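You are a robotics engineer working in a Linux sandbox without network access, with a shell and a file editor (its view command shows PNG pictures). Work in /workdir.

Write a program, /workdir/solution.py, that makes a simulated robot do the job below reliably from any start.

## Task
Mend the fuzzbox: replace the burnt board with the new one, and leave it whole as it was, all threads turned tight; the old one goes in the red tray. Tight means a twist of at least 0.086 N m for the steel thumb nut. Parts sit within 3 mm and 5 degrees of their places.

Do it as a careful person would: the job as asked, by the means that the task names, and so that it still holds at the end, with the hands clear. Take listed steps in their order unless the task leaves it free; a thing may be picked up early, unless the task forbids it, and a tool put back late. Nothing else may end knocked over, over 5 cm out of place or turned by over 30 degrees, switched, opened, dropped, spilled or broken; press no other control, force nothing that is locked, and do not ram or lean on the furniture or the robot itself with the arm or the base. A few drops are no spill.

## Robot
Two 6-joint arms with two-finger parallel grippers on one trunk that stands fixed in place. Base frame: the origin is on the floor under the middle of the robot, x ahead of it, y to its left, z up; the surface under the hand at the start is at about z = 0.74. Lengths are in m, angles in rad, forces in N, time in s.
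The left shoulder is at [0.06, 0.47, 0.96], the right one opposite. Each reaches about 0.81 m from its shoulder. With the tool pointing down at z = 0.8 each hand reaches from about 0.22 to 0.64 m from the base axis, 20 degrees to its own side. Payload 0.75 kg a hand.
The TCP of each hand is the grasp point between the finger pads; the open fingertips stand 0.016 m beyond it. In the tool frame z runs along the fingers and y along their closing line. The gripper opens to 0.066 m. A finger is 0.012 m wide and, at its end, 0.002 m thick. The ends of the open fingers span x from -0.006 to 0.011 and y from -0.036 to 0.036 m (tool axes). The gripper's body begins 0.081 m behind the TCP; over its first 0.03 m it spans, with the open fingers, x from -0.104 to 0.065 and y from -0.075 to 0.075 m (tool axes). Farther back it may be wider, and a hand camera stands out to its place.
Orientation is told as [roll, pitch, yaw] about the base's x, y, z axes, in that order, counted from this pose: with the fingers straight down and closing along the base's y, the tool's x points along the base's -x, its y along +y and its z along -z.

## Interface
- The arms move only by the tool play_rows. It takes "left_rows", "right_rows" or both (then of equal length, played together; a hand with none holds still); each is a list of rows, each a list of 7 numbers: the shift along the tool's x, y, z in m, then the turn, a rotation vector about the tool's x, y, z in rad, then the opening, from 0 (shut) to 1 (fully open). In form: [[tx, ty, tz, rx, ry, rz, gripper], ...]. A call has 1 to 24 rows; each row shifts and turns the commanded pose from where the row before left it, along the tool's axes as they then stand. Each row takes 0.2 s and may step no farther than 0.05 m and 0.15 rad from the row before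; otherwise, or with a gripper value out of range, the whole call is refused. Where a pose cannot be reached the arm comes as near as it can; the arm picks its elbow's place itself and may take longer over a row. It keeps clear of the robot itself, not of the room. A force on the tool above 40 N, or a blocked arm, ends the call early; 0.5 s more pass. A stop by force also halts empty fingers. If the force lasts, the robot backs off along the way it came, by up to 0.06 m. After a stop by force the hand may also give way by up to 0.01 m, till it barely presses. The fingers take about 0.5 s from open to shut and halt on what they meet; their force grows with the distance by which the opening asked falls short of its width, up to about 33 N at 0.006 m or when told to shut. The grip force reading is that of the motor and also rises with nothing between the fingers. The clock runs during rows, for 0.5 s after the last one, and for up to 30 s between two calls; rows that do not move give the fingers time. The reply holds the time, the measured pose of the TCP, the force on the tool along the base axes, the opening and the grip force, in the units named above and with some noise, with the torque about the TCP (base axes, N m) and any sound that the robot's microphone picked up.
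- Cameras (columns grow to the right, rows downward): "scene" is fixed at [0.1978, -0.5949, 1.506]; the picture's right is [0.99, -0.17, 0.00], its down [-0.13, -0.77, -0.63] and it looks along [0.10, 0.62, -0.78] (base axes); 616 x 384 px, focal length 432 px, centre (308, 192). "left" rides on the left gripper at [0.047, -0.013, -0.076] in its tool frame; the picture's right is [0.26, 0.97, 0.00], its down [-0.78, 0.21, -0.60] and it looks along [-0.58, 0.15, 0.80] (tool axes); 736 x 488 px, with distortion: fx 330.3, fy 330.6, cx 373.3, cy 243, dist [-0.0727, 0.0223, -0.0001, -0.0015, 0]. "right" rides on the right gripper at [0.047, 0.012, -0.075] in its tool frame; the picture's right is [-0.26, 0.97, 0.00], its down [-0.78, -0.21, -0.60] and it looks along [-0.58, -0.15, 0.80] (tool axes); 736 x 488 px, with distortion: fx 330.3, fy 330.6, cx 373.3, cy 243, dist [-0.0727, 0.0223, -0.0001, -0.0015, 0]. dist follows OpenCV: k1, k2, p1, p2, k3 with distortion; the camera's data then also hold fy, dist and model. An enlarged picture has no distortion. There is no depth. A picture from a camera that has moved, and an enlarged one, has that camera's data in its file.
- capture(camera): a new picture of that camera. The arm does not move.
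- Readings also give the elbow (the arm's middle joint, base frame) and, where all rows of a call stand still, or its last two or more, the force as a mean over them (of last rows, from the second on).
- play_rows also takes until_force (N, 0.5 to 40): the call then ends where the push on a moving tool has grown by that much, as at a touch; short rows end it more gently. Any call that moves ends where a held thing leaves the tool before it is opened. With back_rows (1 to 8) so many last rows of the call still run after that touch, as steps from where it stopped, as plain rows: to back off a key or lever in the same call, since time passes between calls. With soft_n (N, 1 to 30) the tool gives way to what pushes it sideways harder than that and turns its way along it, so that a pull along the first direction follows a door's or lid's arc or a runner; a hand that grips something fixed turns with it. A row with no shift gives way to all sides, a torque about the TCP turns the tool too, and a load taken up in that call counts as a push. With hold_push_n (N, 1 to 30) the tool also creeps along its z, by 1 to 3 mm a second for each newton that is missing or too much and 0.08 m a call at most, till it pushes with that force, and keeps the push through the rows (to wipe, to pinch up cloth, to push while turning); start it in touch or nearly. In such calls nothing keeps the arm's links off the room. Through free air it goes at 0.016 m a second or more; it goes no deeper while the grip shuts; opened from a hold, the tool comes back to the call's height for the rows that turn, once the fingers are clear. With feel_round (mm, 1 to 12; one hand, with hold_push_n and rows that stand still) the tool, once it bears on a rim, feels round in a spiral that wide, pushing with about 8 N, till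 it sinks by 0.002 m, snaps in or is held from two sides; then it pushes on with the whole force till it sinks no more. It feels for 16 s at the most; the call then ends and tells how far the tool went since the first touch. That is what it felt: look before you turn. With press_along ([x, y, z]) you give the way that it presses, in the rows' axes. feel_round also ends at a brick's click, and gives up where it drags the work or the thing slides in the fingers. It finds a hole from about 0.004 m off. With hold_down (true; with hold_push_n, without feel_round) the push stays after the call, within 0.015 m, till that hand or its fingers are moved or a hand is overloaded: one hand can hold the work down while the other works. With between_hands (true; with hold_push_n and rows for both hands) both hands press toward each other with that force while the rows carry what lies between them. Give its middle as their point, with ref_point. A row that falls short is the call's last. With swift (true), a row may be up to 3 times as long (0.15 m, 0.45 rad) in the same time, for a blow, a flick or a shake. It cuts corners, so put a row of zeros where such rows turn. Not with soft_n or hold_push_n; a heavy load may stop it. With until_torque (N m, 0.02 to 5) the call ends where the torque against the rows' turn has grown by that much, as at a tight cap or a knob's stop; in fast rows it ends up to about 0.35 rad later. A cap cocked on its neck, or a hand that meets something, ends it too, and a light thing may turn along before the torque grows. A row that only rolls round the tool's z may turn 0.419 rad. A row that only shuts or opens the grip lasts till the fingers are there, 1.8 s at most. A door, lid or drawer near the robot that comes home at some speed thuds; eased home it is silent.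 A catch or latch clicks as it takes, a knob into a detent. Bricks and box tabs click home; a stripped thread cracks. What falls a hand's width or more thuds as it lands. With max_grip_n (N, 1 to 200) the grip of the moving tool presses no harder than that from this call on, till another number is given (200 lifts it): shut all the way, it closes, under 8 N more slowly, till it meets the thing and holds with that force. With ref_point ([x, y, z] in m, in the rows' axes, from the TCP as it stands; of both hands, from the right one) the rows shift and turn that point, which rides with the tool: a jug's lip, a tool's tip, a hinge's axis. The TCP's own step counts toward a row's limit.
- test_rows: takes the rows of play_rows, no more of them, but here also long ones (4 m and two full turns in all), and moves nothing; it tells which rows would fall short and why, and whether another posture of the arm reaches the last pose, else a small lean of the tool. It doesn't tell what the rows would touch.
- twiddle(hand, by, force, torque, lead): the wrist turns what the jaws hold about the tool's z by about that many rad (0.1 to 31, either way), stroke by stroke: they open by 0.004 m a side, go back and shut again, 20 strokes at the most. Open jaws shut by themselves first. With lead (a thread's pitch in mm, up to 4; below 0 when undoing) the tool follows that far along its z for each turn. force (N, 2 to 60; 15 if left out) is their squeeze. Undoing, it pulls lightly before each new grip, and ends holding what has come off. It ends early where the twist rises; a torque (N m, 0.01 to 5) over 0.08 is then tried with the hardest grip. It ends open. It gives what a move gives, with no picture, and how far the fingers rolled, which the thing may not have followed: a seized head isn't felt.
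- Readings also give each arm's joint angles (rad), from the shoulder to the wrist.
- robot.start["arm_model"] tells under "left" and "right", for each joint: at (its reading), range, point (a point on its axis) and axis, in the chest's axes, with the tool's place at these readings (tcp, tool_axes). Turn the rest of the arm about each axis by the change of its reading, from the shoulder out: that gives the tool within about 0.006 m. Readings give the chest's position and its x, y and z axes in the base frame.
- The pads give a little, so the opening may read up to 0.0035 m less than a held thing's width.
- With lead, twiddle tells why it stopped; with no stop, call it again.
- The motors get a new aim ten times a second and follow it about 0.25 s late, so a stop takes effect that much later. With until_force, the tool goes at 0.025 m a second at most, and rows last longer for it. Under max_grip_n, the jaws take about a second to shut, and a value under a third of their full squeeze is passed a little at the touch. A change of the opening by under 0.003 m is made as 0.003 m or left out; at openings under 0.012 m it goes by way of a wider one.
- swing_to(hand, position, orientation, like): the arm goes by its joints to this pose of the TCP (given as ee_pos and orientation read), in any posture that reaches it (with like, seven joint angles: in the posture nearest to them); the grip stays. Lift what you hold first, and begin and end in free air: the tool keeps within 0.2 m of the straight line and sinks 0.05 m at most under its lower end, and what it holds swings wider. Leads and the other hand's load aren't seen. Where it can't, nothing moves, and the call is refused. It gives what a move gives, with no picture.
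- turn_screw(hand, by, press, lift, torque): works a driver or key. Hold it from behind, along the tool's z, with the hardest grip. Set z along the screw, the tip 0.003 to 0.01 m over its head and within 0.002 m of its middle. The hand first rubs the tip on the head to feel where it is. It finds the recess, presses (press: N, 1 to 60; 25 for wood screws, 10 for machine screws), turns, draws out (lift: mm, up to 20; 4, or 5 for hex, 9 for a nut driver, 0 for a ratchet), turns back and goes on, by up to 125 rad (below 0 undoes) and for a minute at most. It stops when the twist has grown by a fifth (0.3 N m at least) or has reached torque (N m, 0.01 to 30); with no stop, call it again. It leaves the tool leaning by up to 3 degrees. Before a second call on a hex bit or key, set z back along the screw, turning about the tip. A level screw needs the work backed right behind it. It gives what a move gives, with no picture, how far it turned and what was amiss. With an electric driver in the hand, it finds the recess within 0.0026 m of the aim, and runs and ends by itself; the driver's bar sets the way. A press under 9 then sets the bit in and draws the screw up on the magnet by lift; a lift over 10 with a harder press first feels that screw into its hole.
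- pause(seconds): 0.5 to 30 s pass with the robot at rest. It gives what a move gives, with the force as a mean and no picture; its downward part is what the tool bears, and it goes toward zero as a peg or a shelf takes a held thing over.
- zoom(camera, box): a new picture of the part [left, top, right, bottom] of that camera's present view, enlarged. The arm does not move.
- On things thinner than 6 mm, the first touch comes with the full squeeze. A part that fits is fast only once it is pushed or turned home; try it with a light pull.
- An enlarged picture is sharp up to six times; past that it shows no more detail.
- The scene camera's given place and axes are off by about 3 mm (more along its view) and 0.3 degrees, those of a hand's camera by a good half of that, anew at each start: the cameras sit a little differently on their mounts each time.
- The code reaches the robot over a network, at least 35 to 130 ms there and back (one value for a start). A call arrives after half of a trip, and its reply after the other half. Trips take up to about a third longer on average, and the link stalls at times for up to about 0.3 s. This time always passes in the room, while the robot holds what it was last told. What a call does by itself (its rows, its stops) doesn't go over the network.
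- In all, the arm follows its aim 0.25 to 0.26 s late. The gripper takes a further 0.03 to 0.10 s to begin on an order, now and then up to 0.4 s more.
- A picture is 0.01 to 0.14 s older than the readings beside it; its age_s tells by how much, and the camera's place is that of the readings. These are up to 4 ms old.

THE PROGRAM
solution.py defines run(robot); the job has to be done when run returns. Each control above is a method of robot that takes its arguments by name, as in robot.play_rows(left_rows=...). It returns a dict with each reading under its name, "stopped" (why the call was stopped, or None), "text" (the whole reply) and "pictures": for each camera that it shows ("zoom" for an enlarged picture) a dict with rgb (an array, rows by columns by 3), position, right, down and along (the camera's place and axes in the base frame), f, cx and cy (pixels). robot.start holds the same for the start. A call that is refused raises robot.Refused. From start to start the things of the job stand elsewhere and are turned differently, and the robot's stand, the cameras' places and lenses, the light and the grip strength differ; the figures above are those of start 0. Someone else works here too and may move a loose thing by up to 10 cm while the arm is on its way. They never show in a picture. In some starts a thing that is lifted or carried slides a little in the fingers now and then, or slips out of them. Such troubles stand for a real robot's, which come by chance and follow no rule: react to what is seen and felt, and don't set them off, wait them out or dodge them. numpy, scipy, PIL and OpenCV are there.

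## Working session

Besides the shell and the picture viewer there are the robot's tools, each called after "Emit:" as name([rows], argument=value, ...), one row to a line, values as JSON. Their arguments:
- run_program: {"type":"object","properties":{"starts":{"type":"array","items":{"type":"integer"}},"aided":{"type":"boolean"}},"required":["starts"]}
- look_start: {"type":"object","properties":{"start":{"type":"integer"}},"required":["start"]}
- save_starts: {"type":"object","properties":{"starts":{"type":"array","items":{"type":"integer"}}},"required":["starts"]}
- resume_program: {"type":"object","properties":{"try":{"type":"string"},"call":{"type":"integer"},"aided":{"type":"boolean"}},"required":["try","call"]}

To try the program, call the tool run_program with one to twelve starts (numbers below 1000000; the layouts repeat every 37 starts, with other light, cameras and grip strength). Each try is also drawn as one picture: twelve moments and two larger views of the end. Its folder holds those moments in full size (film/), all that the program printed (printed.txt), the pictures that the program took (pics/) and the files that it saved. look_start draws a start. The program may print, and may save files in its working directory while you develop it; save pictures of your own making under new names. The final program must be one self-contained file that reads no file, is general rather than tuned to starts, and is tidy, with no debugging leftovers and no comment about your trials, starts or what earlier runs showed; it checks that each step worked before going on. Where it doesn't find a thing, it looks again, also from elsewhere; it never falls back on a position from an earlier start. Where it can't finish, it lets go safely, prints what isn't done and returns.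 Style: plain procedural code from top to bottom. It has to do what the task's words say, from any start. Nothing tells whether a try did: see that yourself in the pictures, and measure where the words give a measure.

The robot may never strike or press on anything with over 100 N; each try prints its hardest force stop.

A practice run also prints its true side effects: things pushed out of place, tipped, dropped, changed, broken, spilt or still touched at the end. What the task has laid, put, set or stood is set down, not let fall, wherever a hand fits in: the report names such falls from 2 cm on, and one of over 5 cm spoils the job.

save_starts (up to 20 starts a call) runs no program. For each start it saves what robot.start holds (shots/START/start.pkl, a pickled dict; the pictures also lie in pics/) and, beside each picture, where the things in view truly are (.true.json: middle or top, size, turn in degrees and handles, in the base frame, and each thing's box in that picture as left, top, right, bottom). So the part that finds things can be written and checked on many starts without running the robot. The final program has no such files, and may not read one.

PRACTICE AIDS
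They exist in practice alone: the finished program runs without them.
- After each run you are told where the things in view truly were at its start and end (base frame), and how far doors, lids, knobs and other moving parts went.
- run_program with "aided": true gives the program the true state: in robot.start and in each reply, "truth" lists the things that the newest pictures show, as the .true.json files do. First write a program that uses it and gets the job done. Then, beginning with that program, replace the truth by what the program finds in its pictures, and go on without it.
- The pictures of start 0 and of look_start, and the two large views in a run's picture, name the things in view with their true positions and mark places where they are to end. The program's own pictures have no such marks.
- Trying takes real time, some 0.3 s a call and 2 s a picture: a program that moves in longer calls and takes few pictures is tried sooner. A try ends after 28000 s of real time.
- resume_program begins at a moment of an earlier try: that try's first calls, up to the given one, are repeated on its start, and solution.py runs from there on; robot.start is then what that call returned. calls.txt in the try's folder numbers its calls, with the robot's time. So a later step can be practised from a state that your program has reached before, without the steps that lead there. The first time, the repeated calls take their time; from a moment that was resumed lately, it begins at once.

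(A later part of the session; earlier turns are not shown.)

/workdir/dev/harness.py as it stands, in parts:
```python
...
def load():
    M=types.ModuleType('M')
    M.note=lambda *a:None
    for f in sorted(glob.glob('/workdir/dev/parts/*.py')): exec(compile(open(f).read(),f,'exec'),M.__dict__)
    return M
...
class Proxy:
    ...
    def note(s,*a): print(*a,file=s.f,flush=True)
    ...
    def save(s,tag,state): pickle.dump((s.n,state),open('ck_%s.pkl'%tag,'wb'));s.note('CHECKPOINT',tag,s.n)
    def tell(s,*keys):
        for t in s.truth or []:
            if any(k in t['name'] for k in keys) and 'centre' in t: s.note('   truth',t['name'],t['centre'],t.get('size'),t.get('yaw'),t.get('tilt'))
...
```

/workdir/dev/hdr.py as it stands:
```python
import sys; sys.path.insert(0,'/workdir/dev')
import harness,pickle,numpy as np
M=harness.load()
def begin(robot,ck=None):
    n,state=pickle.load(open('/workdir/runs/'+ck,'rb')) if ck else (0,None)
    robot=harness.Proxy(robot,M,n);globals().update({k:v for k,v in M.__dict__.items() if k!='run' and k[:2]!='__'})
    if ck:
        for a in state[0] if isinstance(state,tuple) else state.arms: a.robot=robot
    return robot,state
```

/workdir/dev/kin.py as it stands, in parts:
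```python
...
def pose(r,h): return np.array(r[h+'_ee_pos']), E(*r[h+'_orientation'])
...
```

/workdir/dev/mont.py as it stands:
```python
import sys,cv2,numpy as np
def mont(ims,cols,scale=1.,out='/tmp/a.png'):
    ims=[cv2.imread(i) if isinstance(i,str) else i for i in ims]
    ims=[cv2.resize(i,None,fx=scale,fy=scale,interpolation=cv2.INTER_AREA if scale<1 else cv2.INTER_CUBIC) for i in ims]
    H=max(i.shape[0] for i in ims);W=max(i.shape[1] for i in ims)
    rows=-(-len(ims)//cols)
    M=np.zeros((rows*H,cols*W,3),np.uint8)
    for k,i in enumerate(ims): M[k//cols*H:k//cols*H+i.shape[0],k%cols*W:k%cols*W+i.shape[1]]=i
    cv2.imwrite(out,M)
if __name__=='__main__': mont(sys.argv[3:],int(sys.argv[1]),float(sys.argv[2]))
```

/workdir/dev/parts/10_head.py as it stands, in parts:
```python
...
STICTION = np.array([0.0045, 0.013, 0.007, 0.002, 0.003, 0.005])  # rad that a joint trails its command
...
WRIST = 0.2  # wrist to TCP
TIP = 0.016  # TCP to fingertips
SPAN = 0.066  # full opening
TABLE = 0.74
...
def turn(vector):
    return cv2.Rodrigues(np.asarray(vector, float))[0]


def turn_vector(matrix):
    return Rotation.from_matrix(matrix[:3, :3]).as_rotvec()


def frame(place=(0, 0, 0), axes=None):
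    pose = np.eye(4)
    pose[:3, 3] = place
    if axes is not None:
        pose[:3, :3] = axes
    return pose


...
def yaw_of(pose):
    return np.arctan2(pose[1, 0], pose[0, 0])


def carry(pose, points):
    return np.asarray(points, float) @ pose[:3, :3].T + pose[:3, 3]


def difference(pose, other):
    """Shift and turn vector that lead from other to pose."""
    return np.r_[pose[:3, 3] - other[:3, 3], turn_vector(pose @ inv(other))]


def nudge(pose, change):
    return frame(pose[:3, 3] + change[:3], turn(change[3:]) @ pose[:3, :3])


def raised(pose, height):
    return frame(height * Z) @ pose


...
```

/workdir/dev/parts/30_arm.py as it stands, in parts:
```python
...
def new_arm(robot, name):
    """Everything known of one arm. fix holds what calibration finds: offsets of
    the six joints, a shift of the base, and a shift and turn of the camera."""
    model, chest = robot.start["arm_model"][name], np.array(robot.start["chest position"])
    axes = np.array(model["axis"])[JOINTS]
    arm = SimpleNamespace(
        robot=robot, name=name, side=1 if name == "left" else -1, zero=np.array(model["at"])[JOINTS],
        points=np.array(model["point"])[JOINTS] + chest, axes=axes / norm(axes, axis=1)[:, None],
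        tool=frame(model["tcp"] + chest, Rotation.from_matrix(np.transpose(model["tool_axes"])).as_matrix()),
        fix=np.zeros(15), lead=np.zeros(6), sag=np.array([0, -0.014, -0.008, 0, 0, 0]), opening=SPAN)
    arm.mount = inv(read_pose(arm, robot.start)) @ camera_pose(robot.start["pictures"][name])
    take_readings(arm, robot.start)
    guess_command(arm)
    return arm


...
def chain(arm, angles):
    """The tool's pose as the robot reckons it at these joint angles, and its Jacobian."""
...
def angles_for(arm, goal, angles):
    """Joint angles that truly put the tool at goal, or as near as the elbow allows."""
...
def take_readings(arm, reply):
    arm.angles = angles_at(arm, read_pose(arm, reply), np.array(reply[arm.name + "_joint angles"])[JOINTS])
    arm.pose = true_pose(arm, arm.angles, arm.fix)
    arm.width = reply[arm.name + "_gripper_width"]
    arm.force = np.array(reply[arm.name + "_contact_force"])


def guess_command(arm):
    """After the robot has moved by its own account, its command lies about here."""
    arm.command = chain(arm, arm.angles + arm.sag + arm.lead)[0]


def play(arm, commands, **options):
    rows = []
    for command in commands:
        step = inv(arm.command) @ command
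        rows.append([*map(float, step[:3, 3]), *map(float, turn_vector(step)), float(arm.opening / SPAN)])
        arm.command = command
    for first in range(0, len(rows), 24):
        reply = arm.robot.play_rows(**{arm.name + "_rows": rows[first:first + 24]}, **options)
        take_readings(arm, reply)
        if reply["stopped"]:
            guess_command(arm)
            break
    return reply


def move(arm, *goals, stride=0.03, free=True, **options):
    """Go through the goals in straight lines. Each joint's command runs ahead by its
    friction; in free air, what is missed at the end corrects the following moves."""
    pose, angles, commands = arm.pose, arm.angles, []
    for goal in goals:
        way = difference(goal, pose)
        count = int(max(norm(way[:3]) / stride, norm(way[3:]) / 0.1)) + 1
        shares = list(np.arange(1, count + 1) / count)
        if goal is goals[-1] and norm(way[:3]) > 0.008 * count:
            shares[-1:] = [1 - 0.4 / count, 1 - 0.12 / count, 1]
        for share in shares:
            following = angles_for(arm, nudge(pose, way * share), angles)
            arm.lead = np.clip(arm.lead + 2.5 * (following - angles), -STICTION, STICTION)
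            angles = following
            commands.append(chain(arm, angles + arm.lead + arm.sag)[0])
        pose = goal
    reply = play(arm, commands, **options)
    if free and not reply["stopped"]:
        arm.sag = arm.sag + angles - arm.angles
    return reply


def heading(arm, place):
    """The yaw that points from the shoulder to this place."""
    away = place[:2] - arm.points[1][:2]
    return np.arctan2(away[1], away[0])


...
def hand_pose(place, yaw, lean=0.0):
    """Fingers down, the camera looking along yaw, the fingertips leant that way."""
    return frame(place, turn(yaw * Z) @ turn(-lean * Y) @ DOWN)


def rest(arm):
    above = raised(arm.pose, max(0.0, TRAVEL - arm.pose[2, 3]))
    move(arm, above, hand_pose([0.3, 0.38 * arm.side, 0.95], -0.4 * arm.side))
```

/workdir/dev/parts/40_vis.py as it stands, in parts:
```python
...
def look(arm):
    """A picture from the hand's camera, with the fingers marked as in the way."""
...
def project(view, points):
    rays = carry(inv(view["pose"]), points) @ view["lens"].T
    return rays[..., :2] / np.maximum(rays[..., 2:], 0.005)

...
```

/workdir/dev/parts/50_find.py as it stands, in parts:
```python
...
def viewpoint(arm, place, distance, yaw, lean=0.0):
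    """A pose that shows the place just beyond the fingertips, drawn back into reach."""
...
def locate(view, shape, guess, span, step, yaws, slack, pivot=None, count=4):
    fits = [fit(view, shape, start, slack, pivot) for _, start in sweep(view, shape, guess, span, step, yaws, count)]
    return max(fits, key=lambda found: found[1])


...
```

```bash
cd /workdir; cat $(ls -d runs/* | tail -1)/log.txt
```

```text
75 118s grip r [281.7 -56.6 885.2] F [ 0 -1  0] Tz -0.02 w 66.0/0
76 119s grip l [398.7  95.7 800.7] F [-3  4  0] Tz 0.08 w 20.7/33
77 120s grip l [398.9  95.6 800.8] F [-3  4  1] Tz 0.09 w 31.8/0
78 121s roll l [399.4  94.6 801.3] F [-2  2  0] Tz 0.13 w 31.8/0
79 122s grip l [399.4  94.8 801.3] F [-1  3  0] Tz 0.11 w 20.7/33
80 123s grip l [399.4  94.3 801.3] F [-2  2  0] Tz 0.05 w 31.8/0
81 124s roll l [398.7  94.4 801.2] F [-5  5  1] Tz 0.07 w 31.8/0
[   -0.3208    -1.7751     1.4818     1.7768     2.3397 -2268.716 ] [ 0.8408  0.71    1.3761 -0.0123  1.0353 -2.416 ]
82 125s grip l [398.8  94.7 801.2] F [0 0 1] Tz 0.09 w 20.7/33
83 126s roll l [398.7  94.7 801.2] F [-4  5  0] Tz -0.19 w 20.7/33
84 126s roll l [398.7  94.7 801.3] F [-4  5  0] Tz -0.17 w 20.7/34
85 127s roll l [398.7  94.6 801.2] F [-7  8  0] Tz -0.12 w 20.7/33
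86 128s roll l [398.7  94.6 801.2] F [-4  5  0] Tz -0.12 w 20.7/33
87 131s roll l [399.2  95.5 801.7] F [ 4 -4  4] Tz -0.11 w 20.7/33
88 132s run l [396.1  97.1 802.1] F [  3  -3 -10] Tz -0.07 w 20.7/33
[  -2.9303    0.9006    2.4684   20.4685  -20.2365 2618.3143] [ 0.8418  0.7088  1.3748 -0.0137  1.0571  2.4728]
89 capture right
   truth fuzzbox case [0.408, 0.042, 0.769] [0.151, 0.12, 0.058] -93.0 0
   truth steel thumb nut [0.397, 0.1, 0.79] [0.022, 0.022, 0.013] -176.0 0
   truth steel thumb nut [0.391, -0.014, 0.79] [0.022, 0.022, 0.013] -93.0 0
90 134s run l [398.   96.4 801.7] F [ 3 -2  4] Tz -0.05 w 20.7/33
91 134s grip l [399.7  94.3 801.9] F [1 1 0] Tz -0.11 w 31.5/0
92 137s roll l [399.8  93.2 801.9] F [0 0 0] Tz 0.03 w 31.5/0
93 138s grip l [400.   94.3 801.7] F [-5  5  0] Tz 0.11 w 19.5/33
94 141s roll l [398.2  91.8 802.3] F [-4  4 -1] Tz -0.11 w 19.5/32
95 143s run l [395.   95.6 803.1] F [-1  1 -8] Tz -0.04 w 19.5/33
[  -4.0489   -0.5567    3.4731   22.0576  -21.0643 2611.3638] [ 0.8454  0.709   1.3706 -0.0136  1.0625  2.4694]
96 capture right
   truth fuzzbox case [0.406, 0.044, 0.769] [0.151, 0.12, 0.058] -93.0 0
   truth steel thumb nut [0.395, 0.102, 0.792] [0.022, 0.022, 0.013] 81.0 0
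   truth steel thumb nut [0.389, -0.012, 0.79] [0.022, 0.022, 0.013] -93.0 0
97 144s run l [399.8  94.1 803. ] F [ 0  1 -1] Tz -0.08 w 19.2/33
98 145s grip l [399.7  93.4 802.9] F [-2  2  1] Tz -0.07 w 32.4/0
99 148s roll l [399.4  93.4 802.9] F [-2  2  0] Tz 0.06 w 32.4/0
100 149s grip l [400.2  94.1 802.5] F [ 2 -3  3] Tz 0.1 w 19.2/33
101 152s roll l [400.5  94.6 803. ] F [0 1 3] Tz -0.11 w 19.2/33
102 153s run l [395.9  96.4 803.4] F [ 0 -1 -8] Tz -0.11 w 19.2/34
[  -3.1417    0.2148    3.7605   21.3828  -19.0429 2618.2451] [ 0.8426  0.7078  1.3718 -0.0125  1.0612  2.4729]
103 capture right
   truth fuzzbox case [0.407, 0.042, 0.769] [0.151, 0.12, 0.058] -94.0 0
   truth steel thumb nut [0.397, 0.1, 0.792] [0.022, 0.022, 0.013] -10.0 0
   truth steel thumb nut [0.389, -0.014, 0.79] [0.022, 0.022, 0.013] -94.0 0
104 154s run l [400.   94.7 803.3] F [ 1  2 -1] Tz -0.04 w 19.2/33
105 155s grip l [400.6  93.4 803.2] F [0 0 1] Tz -0.1 w 32.4/0
106 158s roll l [400.4  93.7 803.2] F [-1  1  1] Tz 0.06 w 32.4/0
107 159s grip l [400.5  93.7 803.1] F [ 4 -3  2] Tz 0.05 w 19.2/33
108 162s roll l [400.6  93.9 803.5] F [ 2 -1  4] Tz -0.1 w 19.2/33
109 164s run l [396.3  96.3 804. ] F [-1 -1 -8] Tz -0.06 w 19.2/33
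[  -2.7226    0.1037    4.3707   19.5812  -20.2269 2616.0708] [ 0.8427  0.7075  1.3701 -0.0141  1.0626  2.4717]
110 capture right
   truth fuzzbox case [0.407, 0.042, 0.769] [0.151, 0.12, 0.058] -95.0 0
   truth steel thumb nut [0.398, 0.1, 0.792] [0.022, 0.022, 0.013] -101.0 0
   truth steel thumb nut [0.388, -0.014, 0.79] [0.022, 0.022, 0.013] -95.0 0
111 164s run l [400.6  94.  803.7] F [2 0 0] Tz -0.07 w 19.2/33
112 166s grip l [400.8  92.7 803.6] F [0 0 0] Tz -0.02 w 32.4/0
113 168s roll l [400.9  92.8 803.5] F [ 1 -1  2] Tz 0.09 w 32.4/0
114 170s grip l [401.2  93.  803.4] F [0 1 2] Tz 0.04 w 19.5/33
115 173s roll l [400.9  92.7 803.8] F [0 2 2] Tz -0.09 w 19.2/33
116 174s run l [396.1  95.9 803.9] F [ 2 -2 -9] Tz -0.09 w 19.2/33
[  -2.9444   -0.2868    4.2747   21.0728  -16.2895 2613.055 ] [ 0.8424  0.7077  1.37   -0.0107  1.0618  2.4667]
117 capture right
   truth fuzzbox case [0.406, 0.042, 0.769] [0.151, 0.12, 0.058] -95.0 0
   truth steel thumb nut [0.397, 0.1, 0.793] [0.022, 0.022, 0.013] 169.0 0
   truth steel thumb nut [0.387, -0.013, 0.79] [0.022, 0.022, 0.013] -95.0 0
118 175s run l [400.1  93.7 804. ] F [1 0 0] Tz -0.05 w 19.2/33
119 176s grip l [400.8  92.6 803.9] F [ 1 -1  1] Tz -0.01 w 32.4/0
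120 179s roll l [401.   93.1 803.7] F [0 0 1] Tz 0.13 w 32.4/0
121 180s grip l [401.   93.3 803.7] F [0 0 1] Tz 0.06 w 19.5/33
122 183s roll l [400.7  92.9 804.2] F [ 2 -1  3] Tz -0.08 w 19.2/33
123 184s run l [396.1  95.8 804.5] F [ 0 -1 -8] Tz -0.05 w 19.2/33
[  -2.9663   -0.369     4.8763   23.4205  -17.4496 2613.019 ] [ 0.8424  0.708   1.3672 -0.0105  1.0663  2.4666]
124 capture right
   truth fuzzbox case [0.406, 0.042, 0.769] [0.151, 0.12, 0.058] -95.0 0
   truth steel thumb nut [0.397, 0.1, 0.793] [0.022, 0.022, 0.013] 78.0 0
   truth steel thumb nut [0.386, -0.013, 0.79] [0.022, 0.022, 0.013] -95.0 0
125 185s run l [399.7  94.3 804.4] F [0 1 1] Tz -0.07 w 19.2/33
126 186s grip l [401.2  92.6 804.2] F [ 4 -4  1] Tz -0.08 w 32.4/0
127 189s roll l [400.8  92.4 803.7] F [0 0 0] Tz 0.03 w 32.4/0
128 190s grip l [400.9  93.2 803.5] F [ 1 -1  2] Tz 0.07 w 19.5/33
129 193s roll l [400.6  92.9 804. ] F [1 0 3] Tz -0.02 w 19.5/33
130 195s run l [396.5  95.3 804.3] F [ 3 -3 -8] Tz -0.08 w 19.2/33
[  -2.5307   -0.8987    4.6529   17.2296  -13.3831 2613.1095] [ 0.8425  0.7071  1.3697 -0.0105  1.0592  2.4667]
131 capture right
   truth fuzzbox case [0.406, 0.041, 0.769] [0.151, 0.12, 0.058] -96.0 0
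   truth steel thumb nut [0.398, 0.1, 0.794] [0.022, 0.022, 0.013] -12.0 0
   truth steel thumb nut [0.386, -0.014, 0.79] [0.022, 0.022, 0.013] -96.0 0
132 196s run l [398.7  94.7 804. ] F [ 2 -2  8] Tz -0.08 w 19.2/33
133 197s grip l [400.3  93.  804.1] F [0 1 2] Tz -0.03 w 32.4/0
134 200s roll l [399.8  92.7 804. ] F [-2  3  1] Tz 0.09 w 32.4/0
135 201s grip l [399.8  93.7 803.8] F [-2  3  1] Tz 0.06 w 19.5/33
136 204s roll l [399.   92.7 804.2] F [-2  4  2] Tz -0.09 w 19.5/33
137 205s run l [395.5  95.9 806.4] F [-2  3 -7] Tz -0.03 w 19.5/33
[  -3.5646   -0.2851    6.7942   27.2299  -19.9732 2612.3778] [ 0.8432  0.7054  1.3648 -0.0105  1.0745  2.4668]
138 capture right
   truth fuzzbox case [0.405, 0.043, 0.77] [0.151, 0.12, 0.058] -96.0 1
   truth steel thumb nut [0.397, 0.101, 0.797] [0.022, 0.022, 0.013] -102.0 1
   truth steel thumb nut [0.385, -0.013, 0.79] [0.022, 0.022, 0.013] -96.0 1
139 206s run l [399.5  93.7 804.4] F [-1  3  3] Tz -0.06 w 19.5/33
140 207s grip l [401.2  91.9 803.8] F [ 1 -2  0] Tz -0.09 w 32.4/0
141 210s roll l [400.3  91.4 803.3] F [ 2 -2  1] Tz 0.04 w 32.4/0
CHECKPOINT off 141
```

```bash
cd /workdir; cat > dev/x1.py <<'E'
def grip(a,w,**k):
    a.opening=w; return play(a,[a.command],**k)
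def roll(a,by,step=.4,**k):
    n=int(abs(by)/step)+1;c=a.command
    return play(a,[c@frame(axes=turn(-by*(i+1)/n*Z)) for i in range(n)],**k)
K=np.array([80,245,215,58,92,40.])
def bear(a,q,F,**k):
    J=chain(a,q)[1];tau=J[:3].T@F;qc=q+a.sag+tau/K
    g=chain(a,qc)[0];d=difference(g,a.command);n=int(norm(d[:3])/.01)+1
    return play(a,[nudge(a.command,d*(i+1)/n) for i in range(n)],**k)
def zoomat(a,p,r=.02):
    v=look(a);u=project(v,p);d=norm(p-v['pose'][:3,3]);w=330*r/d
    x=(u-v['lens'][:2,2])/330;u=v['lens'][:2,2]+330*x*(1-.0727*(x@x)+.0223*(x@x)**2)
    a.robot.zoom(camera=a.name,box=[int(k) for k in (max(0,u[0]-1.5*w),max(0,u[1]-w),u[0]+1.5*w,u[1]+w)])
def hold(b,box,at=(.005,.008),dirn=(-.56,.83)):
    g=hand_pose(carry(box,[*at,0]),yaw_of(box)+np.arctan2(dirn[1],dirn[0]),1.1)@frame([-.008,0,-TIP])
    b.opening=0
    for h in(.07,.03,.012,.004,0): move(b,raised(g,h))
    bear(b,b.angles,-31*Z)
def unhold(b):
    bear(b,b.angles,0*Z);b.lead*=0;move(b,raised(b.pose,.07),free=False)
def put(a,xy,z):
    p=np.array([*xy,z]);g=hand_pose(p,heading(a,p))
    move(a,raised(a.pose,.87-a.pose[2,3]),raised(g,.87-z))
    for h in(.02,.005): move(a,raised(g,h))
    move(a,raised(g,-.002),free=False)
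    grip(a,a.width+.016);move(a,raised(g,.12),free=False)
E
cat dev/hdr.py dev/x1.py > solution.py; cat >> solution.py <<'E'
def run(robot):
    robot,(arms,box,g)=begin(robot,'015_start8/ck_off.pkl')
    a,b=arms
    grip(a,0);roll(a,2.3);p=a.pose
    for h in(.002,.005,.008,.012,.02):
        move(a,raised(p,h),free=False,stride=.002);look(b);robot.tell('nut','case')
    zoomat(b,carry(box,[*STUDS[0],.018]),.025)
    put(a,(.36,.2),TABLE+TIP+.001)
    for at,sw in((STUDS[0],0),(SHAFTS[0],0)):
        p=carry(box,[*at,.007]);a.opening=SPAN
        move(a,viewpoint(a,p,.05,heading(a,p),.3));zoomat(a,p,.016)
    p=np.array([.36,.2,.75]);move(a,raised(a.pose,.03),viewpoint(a,p,.09,heading(a,p),-.3));zoomat(a,p,.018)
    move(a,viewpoint(a,box[:3,3],.1,heading(a,box[:3,3])))
    box=locate(look(a),COVER,box,.012,.003,(-.05,0,.05),[.01,.01,.001,.005,.005,.05])[0]
    robot.save('one',(arms,box))
    # overtighten test
    hold(a,box,(-.035,.015),(.7,.7))
    p=carry(box,[*STUDS[1],.004+TIP]);g=hand_pose(p,heading(b,p));b.opening=.034
    for h in(.07,.025,.012,.005,0): move(b,raised(g,h))
    grip(b,0);grip(b,.03);roll(b,.5);grip(b,0)
    for k in range(16):
        roll(b,-.01 if k<4 else -.04)
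        T=[robot.pause(seconds=.5)['right_wrist_torque'][2] for i in range(3)]
        look(b);note('T',np.mean(T),b.angles[5],[(t['yaw'],t['centre'][2]) for t in robot.truth if 'nut' in t['name'] or 'case' in t['name']])
E
```

```text
(no output)
```

Emit:
resume_program(try="015_start8", call=141, aided=true)

```text
start 8: the program crashed; ended at 239 s after 33 calls; force stops 0; side effects: none; picture: runs/016_start8/film.png
truly, at the start (base frame, m): fuzzbox case middle [0.41, 0.042, 0.769], turned -94.0 degrees; fuzzbox cover middle [0.41, 0.042, 0.793], turned -94.0 degrees; new board middle [0.49, 0.33, 0.756], turned -61.0 degrees; steel thumb nut middle [0.4, 0.1, 0.789], turned -94.0 degrees; steel thumb nut middle [0.391, -0.014, 0.789], turned -94.0 degrees; cream pedal knob middle [0.449, 0.063, 0.793], turned -94.0 degrees; cream pedal knob middle [0.446, 0.015, 0.793], turned -94.0 degrees; red tray top [0.503, -0.265, 0.744], turned -81.0 degrees; blue spares tray middle [0.49, 0.33, 0.746], turned -61.0 degrees; red tray middle [0.503, -0.265, 0.752], turned -81.0 degrees; fuzzbox leaflet middle [0.721, 0.031, 0.873], turned -99.0 degrees
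truly, at the end (base frame, m): fuzzbox case middle [0.408, 0.038, 0.769], turned -98.0 degrees; fuzzbox cover middle [0.408, 0.038, 0.793], turned -98.0 degrees; new board middle [0.49, 0.33, 0.756], turned -61.0 degrees; steel thumb nut middle [0.366, 0.202, 0.746], turned 24.0 degrees; steel thumb nut middle [0.386, -0.017, 0.789], turned -98.0 degrees; cream pedal knob middle [0.313, 0.133, 0.748], turned -123.0 degrees; cream pedal knob middle [0.442, 0.009, 0.793], turned -98.0 degrees; red tray top [0.503, -0.265, 0.744], turned -81.0 degrees; blue spares tray middle [0.49, 0.33, 0.746], turned -61.0 degrees; fuzzbox leaflet middle [0.721, 0.031, 0.873], turned -99.0 degrees; red tray middle [0.503, -0.265, 0.752], turned -81.0 degrees
Traceback (most recent call last):
  File "solution.py", line 53, in run
    hold(a,box,(-.035,.015),(.7,.7))
    ~~~~^^^^^^^^^^^^^^^^^^^^^^^^^^^^
  File "solution.py", line 27, in hold
    for h in(.07,.03,.012,.004,0): move(b,raised(g,h))
                                   ~~~~^^^^^^^^^^^^^^^
  File "/workdir/dev/parts/30_arm.py", line 118, in move
    reply = play(arm, commands, **options)
  File "/workdir/dev/parts/30_arm.py", line 94, in play
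    reply = arm.robot.play_rows(**{arm.name + "_rows": rows[first:first + 24]}, **options)
  File "/workdir/dev/harness.py", line 33, in call
    try: r=getattr(s.r,name)(**k)
           ~~~~~~~~~~~~~~~~~^^^^^
Refused: row 1 steps farther than a row can; nothing moved
```

```bash
cd /workdir; R=$(ls -d runs/* | tail -1); grep -v -e pause -e capture $R/log.txt; python3 dev/mont.py 2 1 $R/pics/*zoom.png
```

```text
142 211s grip l [400.5  92.2 803.4] F [ 2 -1  2] Tz 0.1 w 19.5/33
143 213s roll l [400.5  92.5 803.4] F [-3  2  1] Tz -0.07 w 19.5/33
144 214s run l [400.3  92.4 804.7] F [-3  4 -2] Tz 0.01 w 19.5/32
   truth fuzzbox case [0.408, 0.038, 0.769] [0.151, 0.12, 0.058] -98.0 0
   truth steel thumb nut [0.402, 0.096, 0.796] [0.022, 0.022, 0.013] 29.0 0
   truth steel thumb nut [0.386, -0.017, 0.789] [0.022, 0.022, 0.013] -98.0 0
146 215s run l [400.2  92.4 807.9] F [ 1 -1 -4] Tz -0.04 w 19.5/33
   truth fuzzbox case [0.408, 0.038, 0.769] [0.151, 0.12, 0.058] -98.0 0
   truth steel thumb nut [0.402, 0.096, 0.799] [0.022, 0.022, 0.013] 29.0 0
   truth steel thumb nut [0.386, -0.017, 0.789] [0.022, 0.022, 0.013] -98.0 0
148 216s run l [400.3  92.1 812.9] F [ 5 -4 -4] Tz -0.11 w 19.5/34
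   truth fuzzbox case [0.408, 0.038, 0.769] [0.151, 0.12, 0.058] -98.0 0
   truth steel thumb nut [0.402, 0.096, 0.804] [0.022, 0.022, 0.013] 30.0 1
   truth steel thumb nut [0.386, -0.017, 0.789] [0.022, 0.022, 0.013] -98.0 0
150 217s run l [400.3  92.  816.1] F [ 5 -6 -4] Tz 0.01 w 19.5/32
   truth fuzzbox case [0.408, 0.038, 0.769] [0.151, 0.12, 0.058] -98.0 0
   truth steel thumb nut [0.402, 0.096, 0.807] [0.022, 0.022, 0.013] 30.0 1
   truth steel thumb nut [0.386, -0.017, 0.789] [0.022, 0.022, 0.013] -98.0 0
152 218s run l [400.4  91.9 823.7] F [ 0  0 -5] Tz 0.05 w 19.5/33
   truth fuzzbox case [0.408, 0.038, 0.769] [0.151, 0.12, 0.058] -98.0 0
   truth steel thumb nut [0.402, 0.095, 0.814] [0.022, 0.022, 0.013] 30.0 0
   truth steel thumb nut [0.386, -0.017, 0.789] [0.022, 0.022, 0.013] -98.0 0
155 zoom right
156 221s put l [365.2 195.  873.5] F [ 6 -7 -3] Tz 0.04 w 19.5/33
157 222s put l [363.5 199.9 773.4] F [-1  0  3] Tz -0.01 w 19.5/33
158 224s put l [364.4 198.7 760.3] F [1 1 3] Tz -0.13 w 19.5/32
159 224s put l [365.  198.3 755.8] F [0 1 9] Tz 0.09 w 19.5/33
160 225s grip l [362.8 195.5 755.3] F [ 0 -1 10] Tz 0.1 w 35.1/0
161 227s put l [363.2 199.1 876.7] F [ 0  0 -5] Tz 0.06 w 35.4/0
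162 229s run l [368.9 119.2 824.4] F [ 1 -1  4] Tz -0.03 w 66.0/0
164 zoom left
165 231s run l [418.2  81.3 823.8] F [-6  8  0] Tz 0.01 w 66.0/0
167 zoom left
168 234s run l [346.4 199.5 835.9] F [ 5 -5 -1] Tz 0.01 w 66.0/0
170 zoom left
171 236s run l [369.1  68.1 865.2] F [-8 10  1] Tz 0.1 w 66.0/0
  locate run sup 0.83 at [402.6  35.5 783.5] d [-2.  -4.7  0.5  0.1  0.  -3.4]
CHECKPOINT one 172
173 239s hold l [402.5  73.3 869. ] F [ 6 -8 -5] Tz -0.02 w 0.0/26 left hand out of reach, approached as far as the arm can: row 9 (row 9: the arm can't take that pose from this posture; short by 0.009 m and 0.035 rad)
174 play_rows REFUSED row 1 steps farther than a row can; nothing moved
```

View /tmp/a.png

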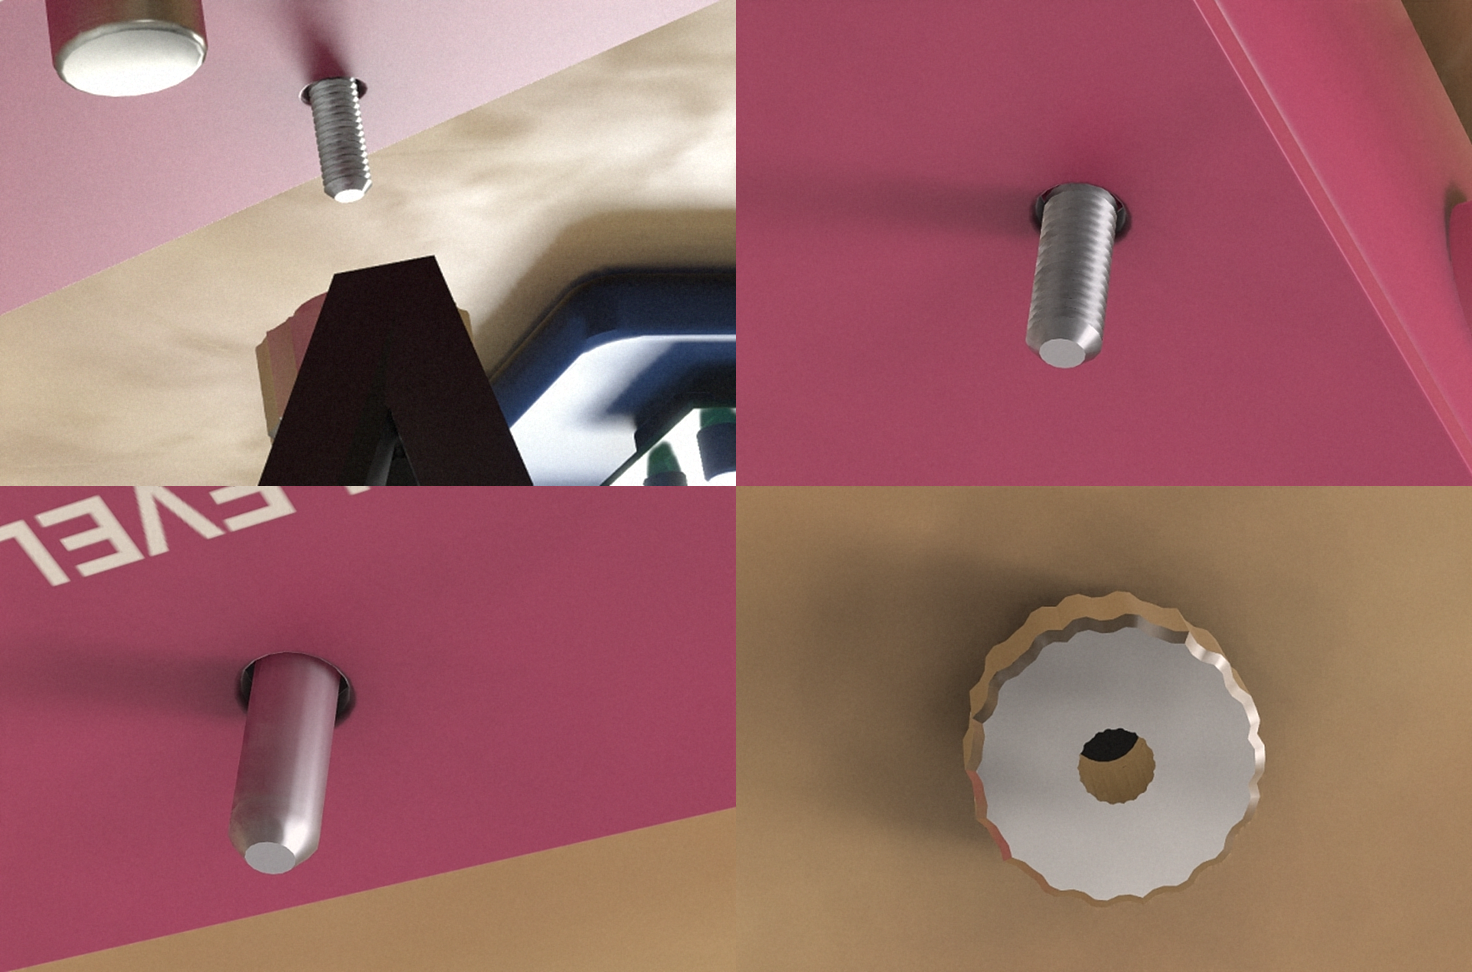

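```bash
cd /workdir; cat dev/hdr.py dev/x1.py > solution.py; cat >> solution.py <<'E'
def run(robot):
    robot,(arms,box)=begin(robot,'016_start8/ck_one.pkl')
    a,b=arms;L=[]
    def go(qc,tag,rows=1):
        r=play(a,[chain(a,qc)[0]]*rows);rec(r,qc,tag)
    def rec(r,qc,tag):
        tau=-chain(a,a.angles)[1].T@np.r_[a.force,r['left_wrist_torque']]
        L.append((tag,qc.copy(),a.angles.copy(),tau))
    for p in([.42,.12,.87],[.33,.25,.83]):
        p=np.array(p);move(a,hand_pose(p,heading(a,p)))
        q=a.angles+np.array([0,-.014,-.008,0,0,0]);go(q,'s')
        amp=np.array([.010,.024,.016,.008,.010,.012])
        for s in list(np.arange(1,11)/10)+list(1-np.arange(1,21)/10)+list(-1+np.arange(1,16)/10):
            go(q+amp*s,'%.1f'%s)
        for k in range(3): rec(robot.pause(seconds=3),q+amp*s,'p')
        for k in range(2): go(q+amp*s,'z',5)
    pickle.dump(L,open('L.pkl','wb'))
E
```

```text
(no output)
```

Emit:
resume_program(try="016_start8", call=172, aided=true)

```text
start 8: the program ran to its end; ended at 339 s after 104 calls; force stops 0; side effects: none; picture: runs/017_start8/film.png
truly, at the start (base frame, m): fuzzbox case middle [0.41, 0.042, 0.769], turned -94.0 degrees; fuzzbox cover middle [0.41, 0.042, 0.793], turned -94.0 degrees; new board middle [0.49, 0.33, 0.756], turned -61.0 degrees; steel thumb nut middle [0.4, 0.1, 0.789], turned -94.0 degrees; steel thumb nut middle [0.391, -0.014, 0.789], turned -94.0 degrees; cream pedal knob middle [0.449, 0.063, 0.793], turned -94.0 degrees; cream pedal knob middle [0.446, 0.015, 0.793], turned -94.0 degrees; red tray top [0.503, -0.265, 0.744], turned -81.0 degrees; blue spares tray middle [0.49, 0.33, 0.746], turned -61.0 degrees; red tray middle [0.503, -0.265, 0.752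], turned -81.0 degrees; fuzzbox leaflet middle [0.721, 0.031, 0.873], turned -99.0 degrees
truly, at the end (base frame, m): fuzzbox case middle [0.408, 0.038, 0.769], turned -98.0 degrees; fuzzbox cover middle [0.408, 0.038, 0.793], turned -98.0 degrees; new board middle [0.49, 0.33, 0.756], turned -61.0 degrees; steel thumb nut middle [0.366, 0.202, 0.746], turned 24.0 degrees; steel thumb nut middle [0.386, -0.017, 0.789], turned -98.0 degrees; cream pedal knob middle [0.313, 0.133, 0.748], turned -123.0 degrees; cream pedal knob middle [0.442, 0.009, 0.793], turned -98.0 degrees; red tray top [0.503, -0.265, 0.744], turned -81.0 degrees; blue spares tray middle [0.49, 0.33, 0.746], turned -61.0 degrees; red tray middle [0.503, -0.265, 0.752], turned -81.0 degrees; red patch lead middle [0.742, 0.38, 0.748]; fuzzbox leaflet middle [0.721, 0.031, 0.873], turned -99.0 degrees
```

```bash
cd /workdir; R=$(ls -d runs/* | tail -1); python3 - <<E
import pickle,numpy as np,cv2
L=pickle.load(open('$R/L.pkl','rb'));K=np.array([80,245,215,58,92,40.])
n=len(L)//2;im=np.full((2*420,6*250,3),255,np.uint8)
for h in range(2):
    S=L[h*n:h*n+n];C=np.array([s[1] for s in S]);Q=np.array([s[2] for s in S]);T=np.array([s[3] for s in S])
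    print('q',Q[0].round(2),'sag',((C-Q-T/K).mean(0)*1e3).round(1),((C-Q-T/K).std(0)*1e3).round(1))
    for j in range(6):
        sc=190/np.abs(C[:,j]-C[0,j]).max()
        for y,col in((C[:,j]-C[0,j],(0,0,0)),(Q[:,j]-C[0,j]+(C-Q-T/K).mean(0)[j],(0,0,255)),(T[:,j]/K[j],(255,100,0))):
            P=np.c_[j*250+10+np.arange(n)*230/n,h*420+210-y*sc].astype(np.int32);cv2.polylines(im,[P],False,col,1,cv2.LINE_AA)
        cv2.line(im,(j*250,h*420+210),(j*250+245,h*420+210),(200,200,200))
    print(((C-Q)[[8,9,10,26,28,30,43,44,45,46,47,48,49,50]]*1e3).round(1))
cv2.imwrite('/tmp/a.png',im)
E
```

```text
q [ 0.77  0.61  1.32 -0.    1.19 -0.16] sag [  2.1 -17.2 -12.8  -0.2   2.1   3.1] [4.5 6.4 6.3 2.7 7.3 2.8]
[[  7.3  -7.2  -7.9  -0.8   3.9   7. ]
 [  7.5  -4.8 -12.4   0.2   9.8   7.1]
 [  6.9 -10.5 -11.5  -0.9   0.    7.1]
 [ -4.6 -31.7 -14.1  -2.3   3.3   2.1]
 [ -5.7 -31.6 -15.2   1.1   0.3  -1.1]
 [ -4.9 -31.3 -17.2  -0.7   4.9   1.3]
 [  6.1  -8.3  -7.8  -0.6  -0.5   7.8]
 [  6.3  -6.3  -5.9   0.6   3.3   8.2]
 [  6.3  -7.7  -6.1  -0.1   5.5   8.3]
 [  6.3  -7.7  -6.1  -0.1   5.5   8.3]
 [  6.3  -7.7  -6.1  -0.1   5.5   8.3]
 [  6.3  -7.7  -6.1  -0.1   5.5   8.3]
 [  4.9  -9.8 -10.5  -0.8   6.3   7.8]
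 [  4.8 -10.  -10.8  -0.9   6.6   7.7]]
q [ 0.68  0.25  2.07 -0.01  0.79 -0.15] sag [  1.6 -13.6  -8.6  -0.    2.8   2.9] [2.9 4.4 2.6 2.  2.3 3.3]
[[  5.   -7.9  -2.5   2.5   3.3   4.4]
 [  5.8  -6.2  -0.8   3.5   3.3   5.4]
 [  6.2  -4.1  -3.3   4.8   4.5   4.7]
 [ -3.6 -28.1 -12.9   0.6  -1.    1. ]
 [ -3.6 -26.7 -13.8  -0.5   0.7   2.8]
 [ -2.1 -26.3 -14.9  -3.3   0.6   8.1]
 [  5.   -4.3  -4.5   4.2   6.7   0.3]
 [  5.6  -3.8  -3.9   3.9   7.6   0.6]
 [  5.9  -6.7  -5.5  -1.1   5.4  -0.2]
 [  5.9  -6.7  -5.5  -1.1   5.4  -0.2]
 [  5.9  -6.7  -5.5  -1.1   5.4  -0.2]
 [  5.9  -6.7  -5.5  -1.1   5.4  -0.2]
 [  4.   -8.   -9.7  -0.3   7.5   1. ]
 [  3.8  -7.8 -10.   -0.4   7.5   0.9]]
```

View /tmp/a.png

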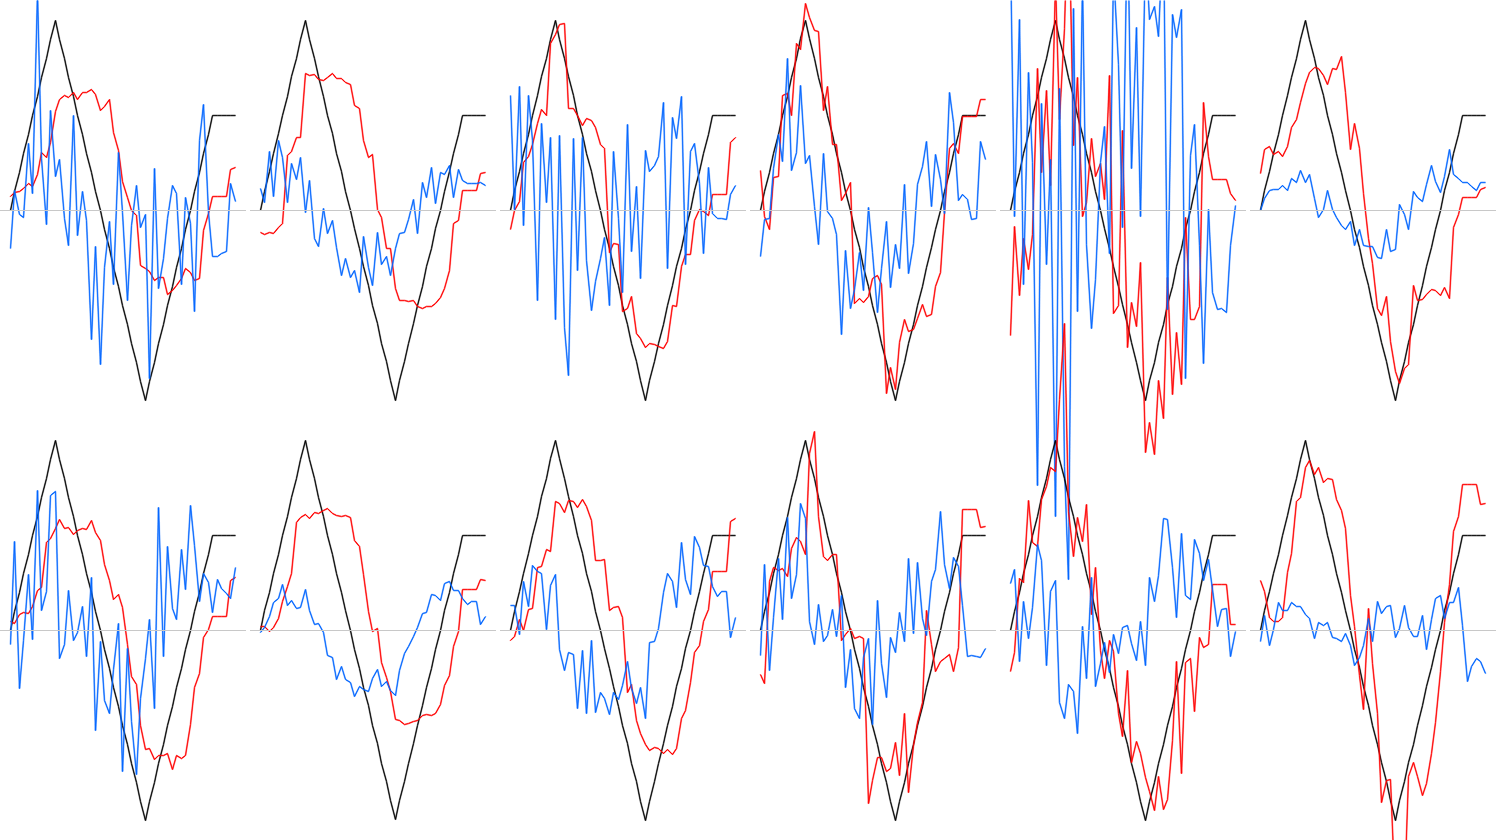

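```bash
cd /workdir; cat dev/hdr.py dev/x1.py > solution.py; cat >> solution.py <<'E'
def mv(arm,goal,stride,gain,scale,learn,still):
    pose,angles,commands=arm.pose,arm.angles,[]
    way=difference(goal,pose);count=int(max(norm(way[:3])/stride,norm(way[3:])/.1))+1
    shares=list(np.arange(1,count+1)/count)
    if norm(way[:3])>.008*count: shares[-1:]=[1-.4/count,1-.12/count,1]
    for s in shares:
        f=angles_for(arm,nudge(pose,way*s),angles)
        arm.lead=np.clip(arm.lead+gain*(f-angles),-scale*STICTION,scale*STICTION);angles=f
        commands.append(chain(arm,angles+arm.lead+arm.sag)[0])
    play(arm,commands+commands[-1:]*still)
    arm.sag=arm.sag+learn*(angles-arm.angles)
def run(robot):
    robot,(arms,box)=begin(robot,'016_start8/ck_one.pkl')
    a,b=arms;rest(b);a.opening=.02
    for name,par in dict(A=(2.5,1,.5,0),B=(2.5,.7,.6,2),C=(8,.6,.8,2),D=(1,np.array([.6,.8,.4,.3,.3,.5]),.8,2)).items():
        rng=np.random.default_rng(1);R=[]
        for k in range(9):
            r=rng.uniform(.42,.58);an=rng.uniform(-.95,-.7);p=np.array([.06+r*np.cos(an),.47+r*np.sin(an),.84]);g=hand_pose(p,an)
            mv(a,raised(g,.05),.03,*par);mv(a,raised(g,.012),.01,*par);E=[]
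            for i in range(10):
                mv(a,raised(g,.005*.7**i+.002),.002,*par);e=difference(a.pose,g)*1e3;E.append(norm(e[:2]))
                if E[-1]<.35 and i: break
            mv(a,raised(g,-.001),.001,*par);e=difference(a.pose,g)*1e3
            mv(a,raised(g,-.012),.002,*par);e2=difference(a.pose,g)*1e3
            R.append([len(E),E[0],E[-1],norm(e[:2]),e[2]+1,norm(e[3:5]),e[5],norm(e2[:2])])
        R=np.array(R);note('RES',name,'rms',np.sqrt((R**2).mean(0)).round(2),'max',np.abs(R).max(0).round(2))
E
```

```text
(no output)
```

Emit:
resume_program(try="016_start8", call=172, aided=true)

```text
start 8: the program ran to its end; ended at 810 s after 376 calls; force stops 0; side effects: none; picture: runs/018_start8/film.png
truly, at the start (base frame, m): fuzzbox case middle [0.41, 0.042, 0.769], turned -94.0 degrees; fuzzbox cover middle [0.41, 0.042, 0.793], turned -94.0 degrees; new board middle [0.49, 0.33, 0.756], turned -61.0 degrees; steel thumb nut middle [0.4, 0.1, 0.789], turned -94.0 degrees; steel thumb nut middle [0.391, -0.014, 0.789], turned -94.0 degrees; cream pedal knob middle [0.449, 0.063, 0.793], turned -94.0 degrees; cream pedal knob middle [0.446, 0.015, 0.793], turned -94.0 degrees; red tray top [0.503, -0.265, 0.744], turned -81.0 degrees; blue spares tray middle [0.49, 0.33, 0.746], turned -61.0 degrees; red tray middle [0.503, -0.265, 0.752], turned -81.0 degrees; fuzzbox leaflet middle [0.721, 0.031, 0.873], turned -99.0 degrees
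truly, at the end (base frame, m): fuzzbox case middle [0.408, 0.038, 0.769], turned -98.0 degrees; fuzzbox cover middle [0.408, 0.038, 0.793], turned -98.0 degrees; new board middle [0.49, 0.33, 0.756], turned -61.0 degrees; steel thumb nut middle [0.366, 0.202, 0.746], turned 24.0 degrees; steel thumb nut middle [0.386, -0.017, 0.789], turned -98.0 degrees; cream pedal knob middle [0.313, 0.133, 0.748], turned -123.0 degrees; cream pedal knob middle [0.442, 0.009, 0.793], turned -98.0 degrees; red tray top [0.503, -0.265, 0.744], turned -81.0 degrees; blue spares tray middle [0.49, 0.33, 0.746], turned -61.0 degrees; red tray middle [0.503, -0.265, 0.752], turned -81.0 degrees; fuzzbox leaflet middle [0.721, 0.031, 0.873], turned -99.0 degrees
```

```bash
cd /workdir; R=$(ls -d runs/* | tail -1); grep RES $R/log.txt
```

```text
RES A rms [6.27 0.68 0.58 0.67 0.81 3.53 2.23 0.63] max [10.    1.51  1.44  1.21  1.39  5.83  4.72  1.07]
RES B rms [7.02 0.92 0.62 0.91 1.42 6.02 2.02 1.  ] max [10.    1.41  1.25  1.81  2.69 11.63  5.41  1.46]
RES C rms [7.16 0.76 1.07 1.1  1.35 6.39 2.74 1.33] max [10.    1.03  2.54  2.37  3.08 13.75  5.88  2.39]
RES D rms [8.2  1.37 0.46 0.77 1.61 4.13 2.07 1.37] max [10.    2.87  1.09  1.71  3.24  8.11  3.99  1.99]
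```

```bash
cd /workdir; python3 - <<'E'
s=open('dev/parts/30_arm.py').read()
i=s.index('def guess_command');j=s.index('def heading')
s=s[:i]+'''def play(arm, commands, **options):
    """Send these commanded poses, with more between them where a row would be too long."""
    rows = []
    for command in commands:
        start, way = arm.command, difference(command, arm.command)
        only_rolls = norm(way[:3]) + norm(np.cross(way[3:], start[:3, 2])) < 1e-7
        count = int(max(norm(way[:3]) / 0.048, norm(way[3:]) / (0.41 if only_rolls else 0.145))) + 1
        for share in np.arange(1, count + 1) / count:
            step = inv(arm.command) @ nudge(start, way * share)
            rows.append(np.r_[step[:3, 3], turn_vector(step), arm.opening / SPAN].round(7).tolist())
            arm.command = nudge(start, way * share)
    for first in range(0, len(rows), 24):
        reply = arm.robot.play_rows(**{arm.name + "_rows": rows[first:first + 24]}, **options)
        take_readings(arm, reply)
        if reply["stopped"] or "out of reach" in reply["text"]:
            arm.command = chain(arm, arm.angles if reply["stopped"] else arm.angles + arm.sag + arm.lead)[0]
            break
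    return reply


def move(arm, *goals, stride=0.03, free=True, **options):
    """Go through the goals in straight lines. Each joint's command runs ahead by its
    friction; in free air, what is missed at the end corrects the following moves."""
    pose, angles, commands = arm.pose, arm.angles, []
    for goal in goals:
        way = difference(goal, pose)
        count = int(max(norm(way[:3]) / stride, norm(way[3:]) / 0.1)) + 1
        shares = list(np.arange(1, count + 1) / count)
        if goal is goals[-1] and norm(way[:3]) > 0.008 * count:
            shares[-1:] = [1 - 0.4 / count, 1 - 0.12 / count, 1]
        for share in shares:
            following = angles_for(arm, nudge(pose, way * share), angles)
            arm.lead = np.clip(arm.lead + 2.5 * (following - angles), -STICTION, STICTION)
            angles = following
            commands.append(chain(arm, angles + arm.lead + arm.sag)[0])
        pose = goal
    reply = play(arm, commands, **options)
    if free and np.abs(angles - arm.angles).max() < 0.04:
        arm.sag = arm.sag + 0.5 * (angles - arm.angles)
    return reply


def glide(arm, goal):
    """Go to the goal joint by joint, which also leads through a straight wrist."""
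    bearing = heading(arm, carry(goal, -WRIST * Z))
    roll = wrap(np.arctan2(-goal[0, 1], goal[1, 1]) - bearing)
    seeds = [np.array([-arm.side * bearing, 0.3, 1.8, 0, bend, arm.side * roll]) for bend in (1.0, -0.8)]
    angles = min((angles_for(arm, goal, seed) for seed in seeds), key=lambda found: abs(found[3]))
    count = int(norm(angles - arm.angles) / 0.1) + 2
    play(arm, [chain(arm, between + arm.sag)[0] for between in np.linspace(arm.angles, angles, count)[1:]])


def grip(arm, opening, **options):
    arm.opening = min(opening, SPAN)
    return play(arm, [arm.command], **options)


def bear(arm, angles, force, **options):
    """Push with this force on what holds the hand at these joint angles."""
    arm.lead = np.zeros(6)
    command = chain(arm, angles + arm.sag + chain(arm, angles)[1][:3].T @ force / STIFFNESS)[0]
    way = difference(command, arm.command)
    count = int(norm(way[:3]) / 0.006) + 1
    return play(arm, [nudge(arm.command, way * k / count) for k in range(1, count + 1)], **options)


'''+s[j:]
s=s.replace("    guess_command(arm)\n    return arm","    arm.command = chain(arm, arm.angles + arm.sag)[0]\n    return arm")
open('dev/parts/30_arm.py','w').write(s)
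s=open('dev/parts/10_head.py').read()
s=s.replace("REACH =","STIFFNESS = np.array([80.0, 245.0, 215.0, 58.0, 92.0, 40.0])  # N m for each rad that it is held back\nREACH =")
s=s.replace("def carry(","def wrap(angle):\n    return (angle + np.pi) % (2 * np.pi) - np.pi\n\n\ndef carry(")
open('dev/parts/10_head.py','w').write(s)
s=open('dev/x1.py').read()
s=s[s.index('def zoomat'):]
s=s.replace("    for h in(.07,.03,.012,.004,0): move(b,raised(g,h))","    move(b,raised(b.pose,max(0,.88-b.pose[2,3])));glide(b,raised(g,.08));note(b.angles)\n    for h in(.03,.012,.004,0): move(b,raised(g,h))")
s=s.replace("move(b,raised(b.pose,.07),free=False)","move(b,raised(b.pose,.08),free=False);p=np.array([.3,.2*b.side,.9]);glide(b,hand_pose(p,heading(b,p)));note(b.angles)")
s+='''def roll(a,by,**k):
    c=a.command
    return play(a,[c@frame(axes=turn(-by*i/2*Z)) for i in (1,2)],**k)
'''
open('dev/x1.py','w').write(s)
E
cat dev/hdr.py dev/x1.py > solution.py; cat >> solution.py <<'E'
def run(robot):
    robot,(arms,box)=begin(robot,'016_start8/ck_one.pkl')
    a,b=arms;rest(b)
    hold(a,box,(-.005,.008),(.56,.83))
    p=carry(box,[*SHAFTS[1],.005+TIP]);g=hand_pose(p,heading(b,p),.25)@frame(-.002*X);b.opening=.034
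    for h in(.07,.025,.008,0): move(b,raised(g,h))
    grip(b,0);q=b.angles;p0=b.pose
    for F in range(6,34,2):
        bear(b,q,F*Z)
        if b.pose[2,3]>p0[2,3]+.003:break
    note('F',F)
    move(b,raised(p0,.022),stride=.002,free=False);look(a);robot.tell('case','knob')
    put(b,(.33,-.13),TABLE+TIP+.003)
    unhold(a)
    move(b,viewpoint(b,box[:3,3],.1,heading(b,box[:3,3])))
    box=locate(look(b),COVER,box,.012,.003,(-.05,0,.05),[.01,.01,.001,.005,.005,.05])[0]
    rest(b)
    hold(a,box,(-.045,.015),(.9,.44))
    p=carry(box,[*STUDS[1],.004+TIP]);g=hand_pose(p,heading(b,p));b.opening=.034
    for h in(.07,.025,.008,0): move(b,raised(g,h))
    grip(b,0);grip(b,.03);roll(b,.5);grip(b,0)
    robot.save('tight',(arms,box,g))
    for k in range(20):
        roll(b,-.01 if k<4 else -.04 if k<14 else -.1)
        look(b);note('T',b.angles[5],[(t['yaw'],t['centre'][2]) for t in robot.truth if 'nut' in t['name'] or 'case' in t['name']])
E
```

```text
(no output)
```

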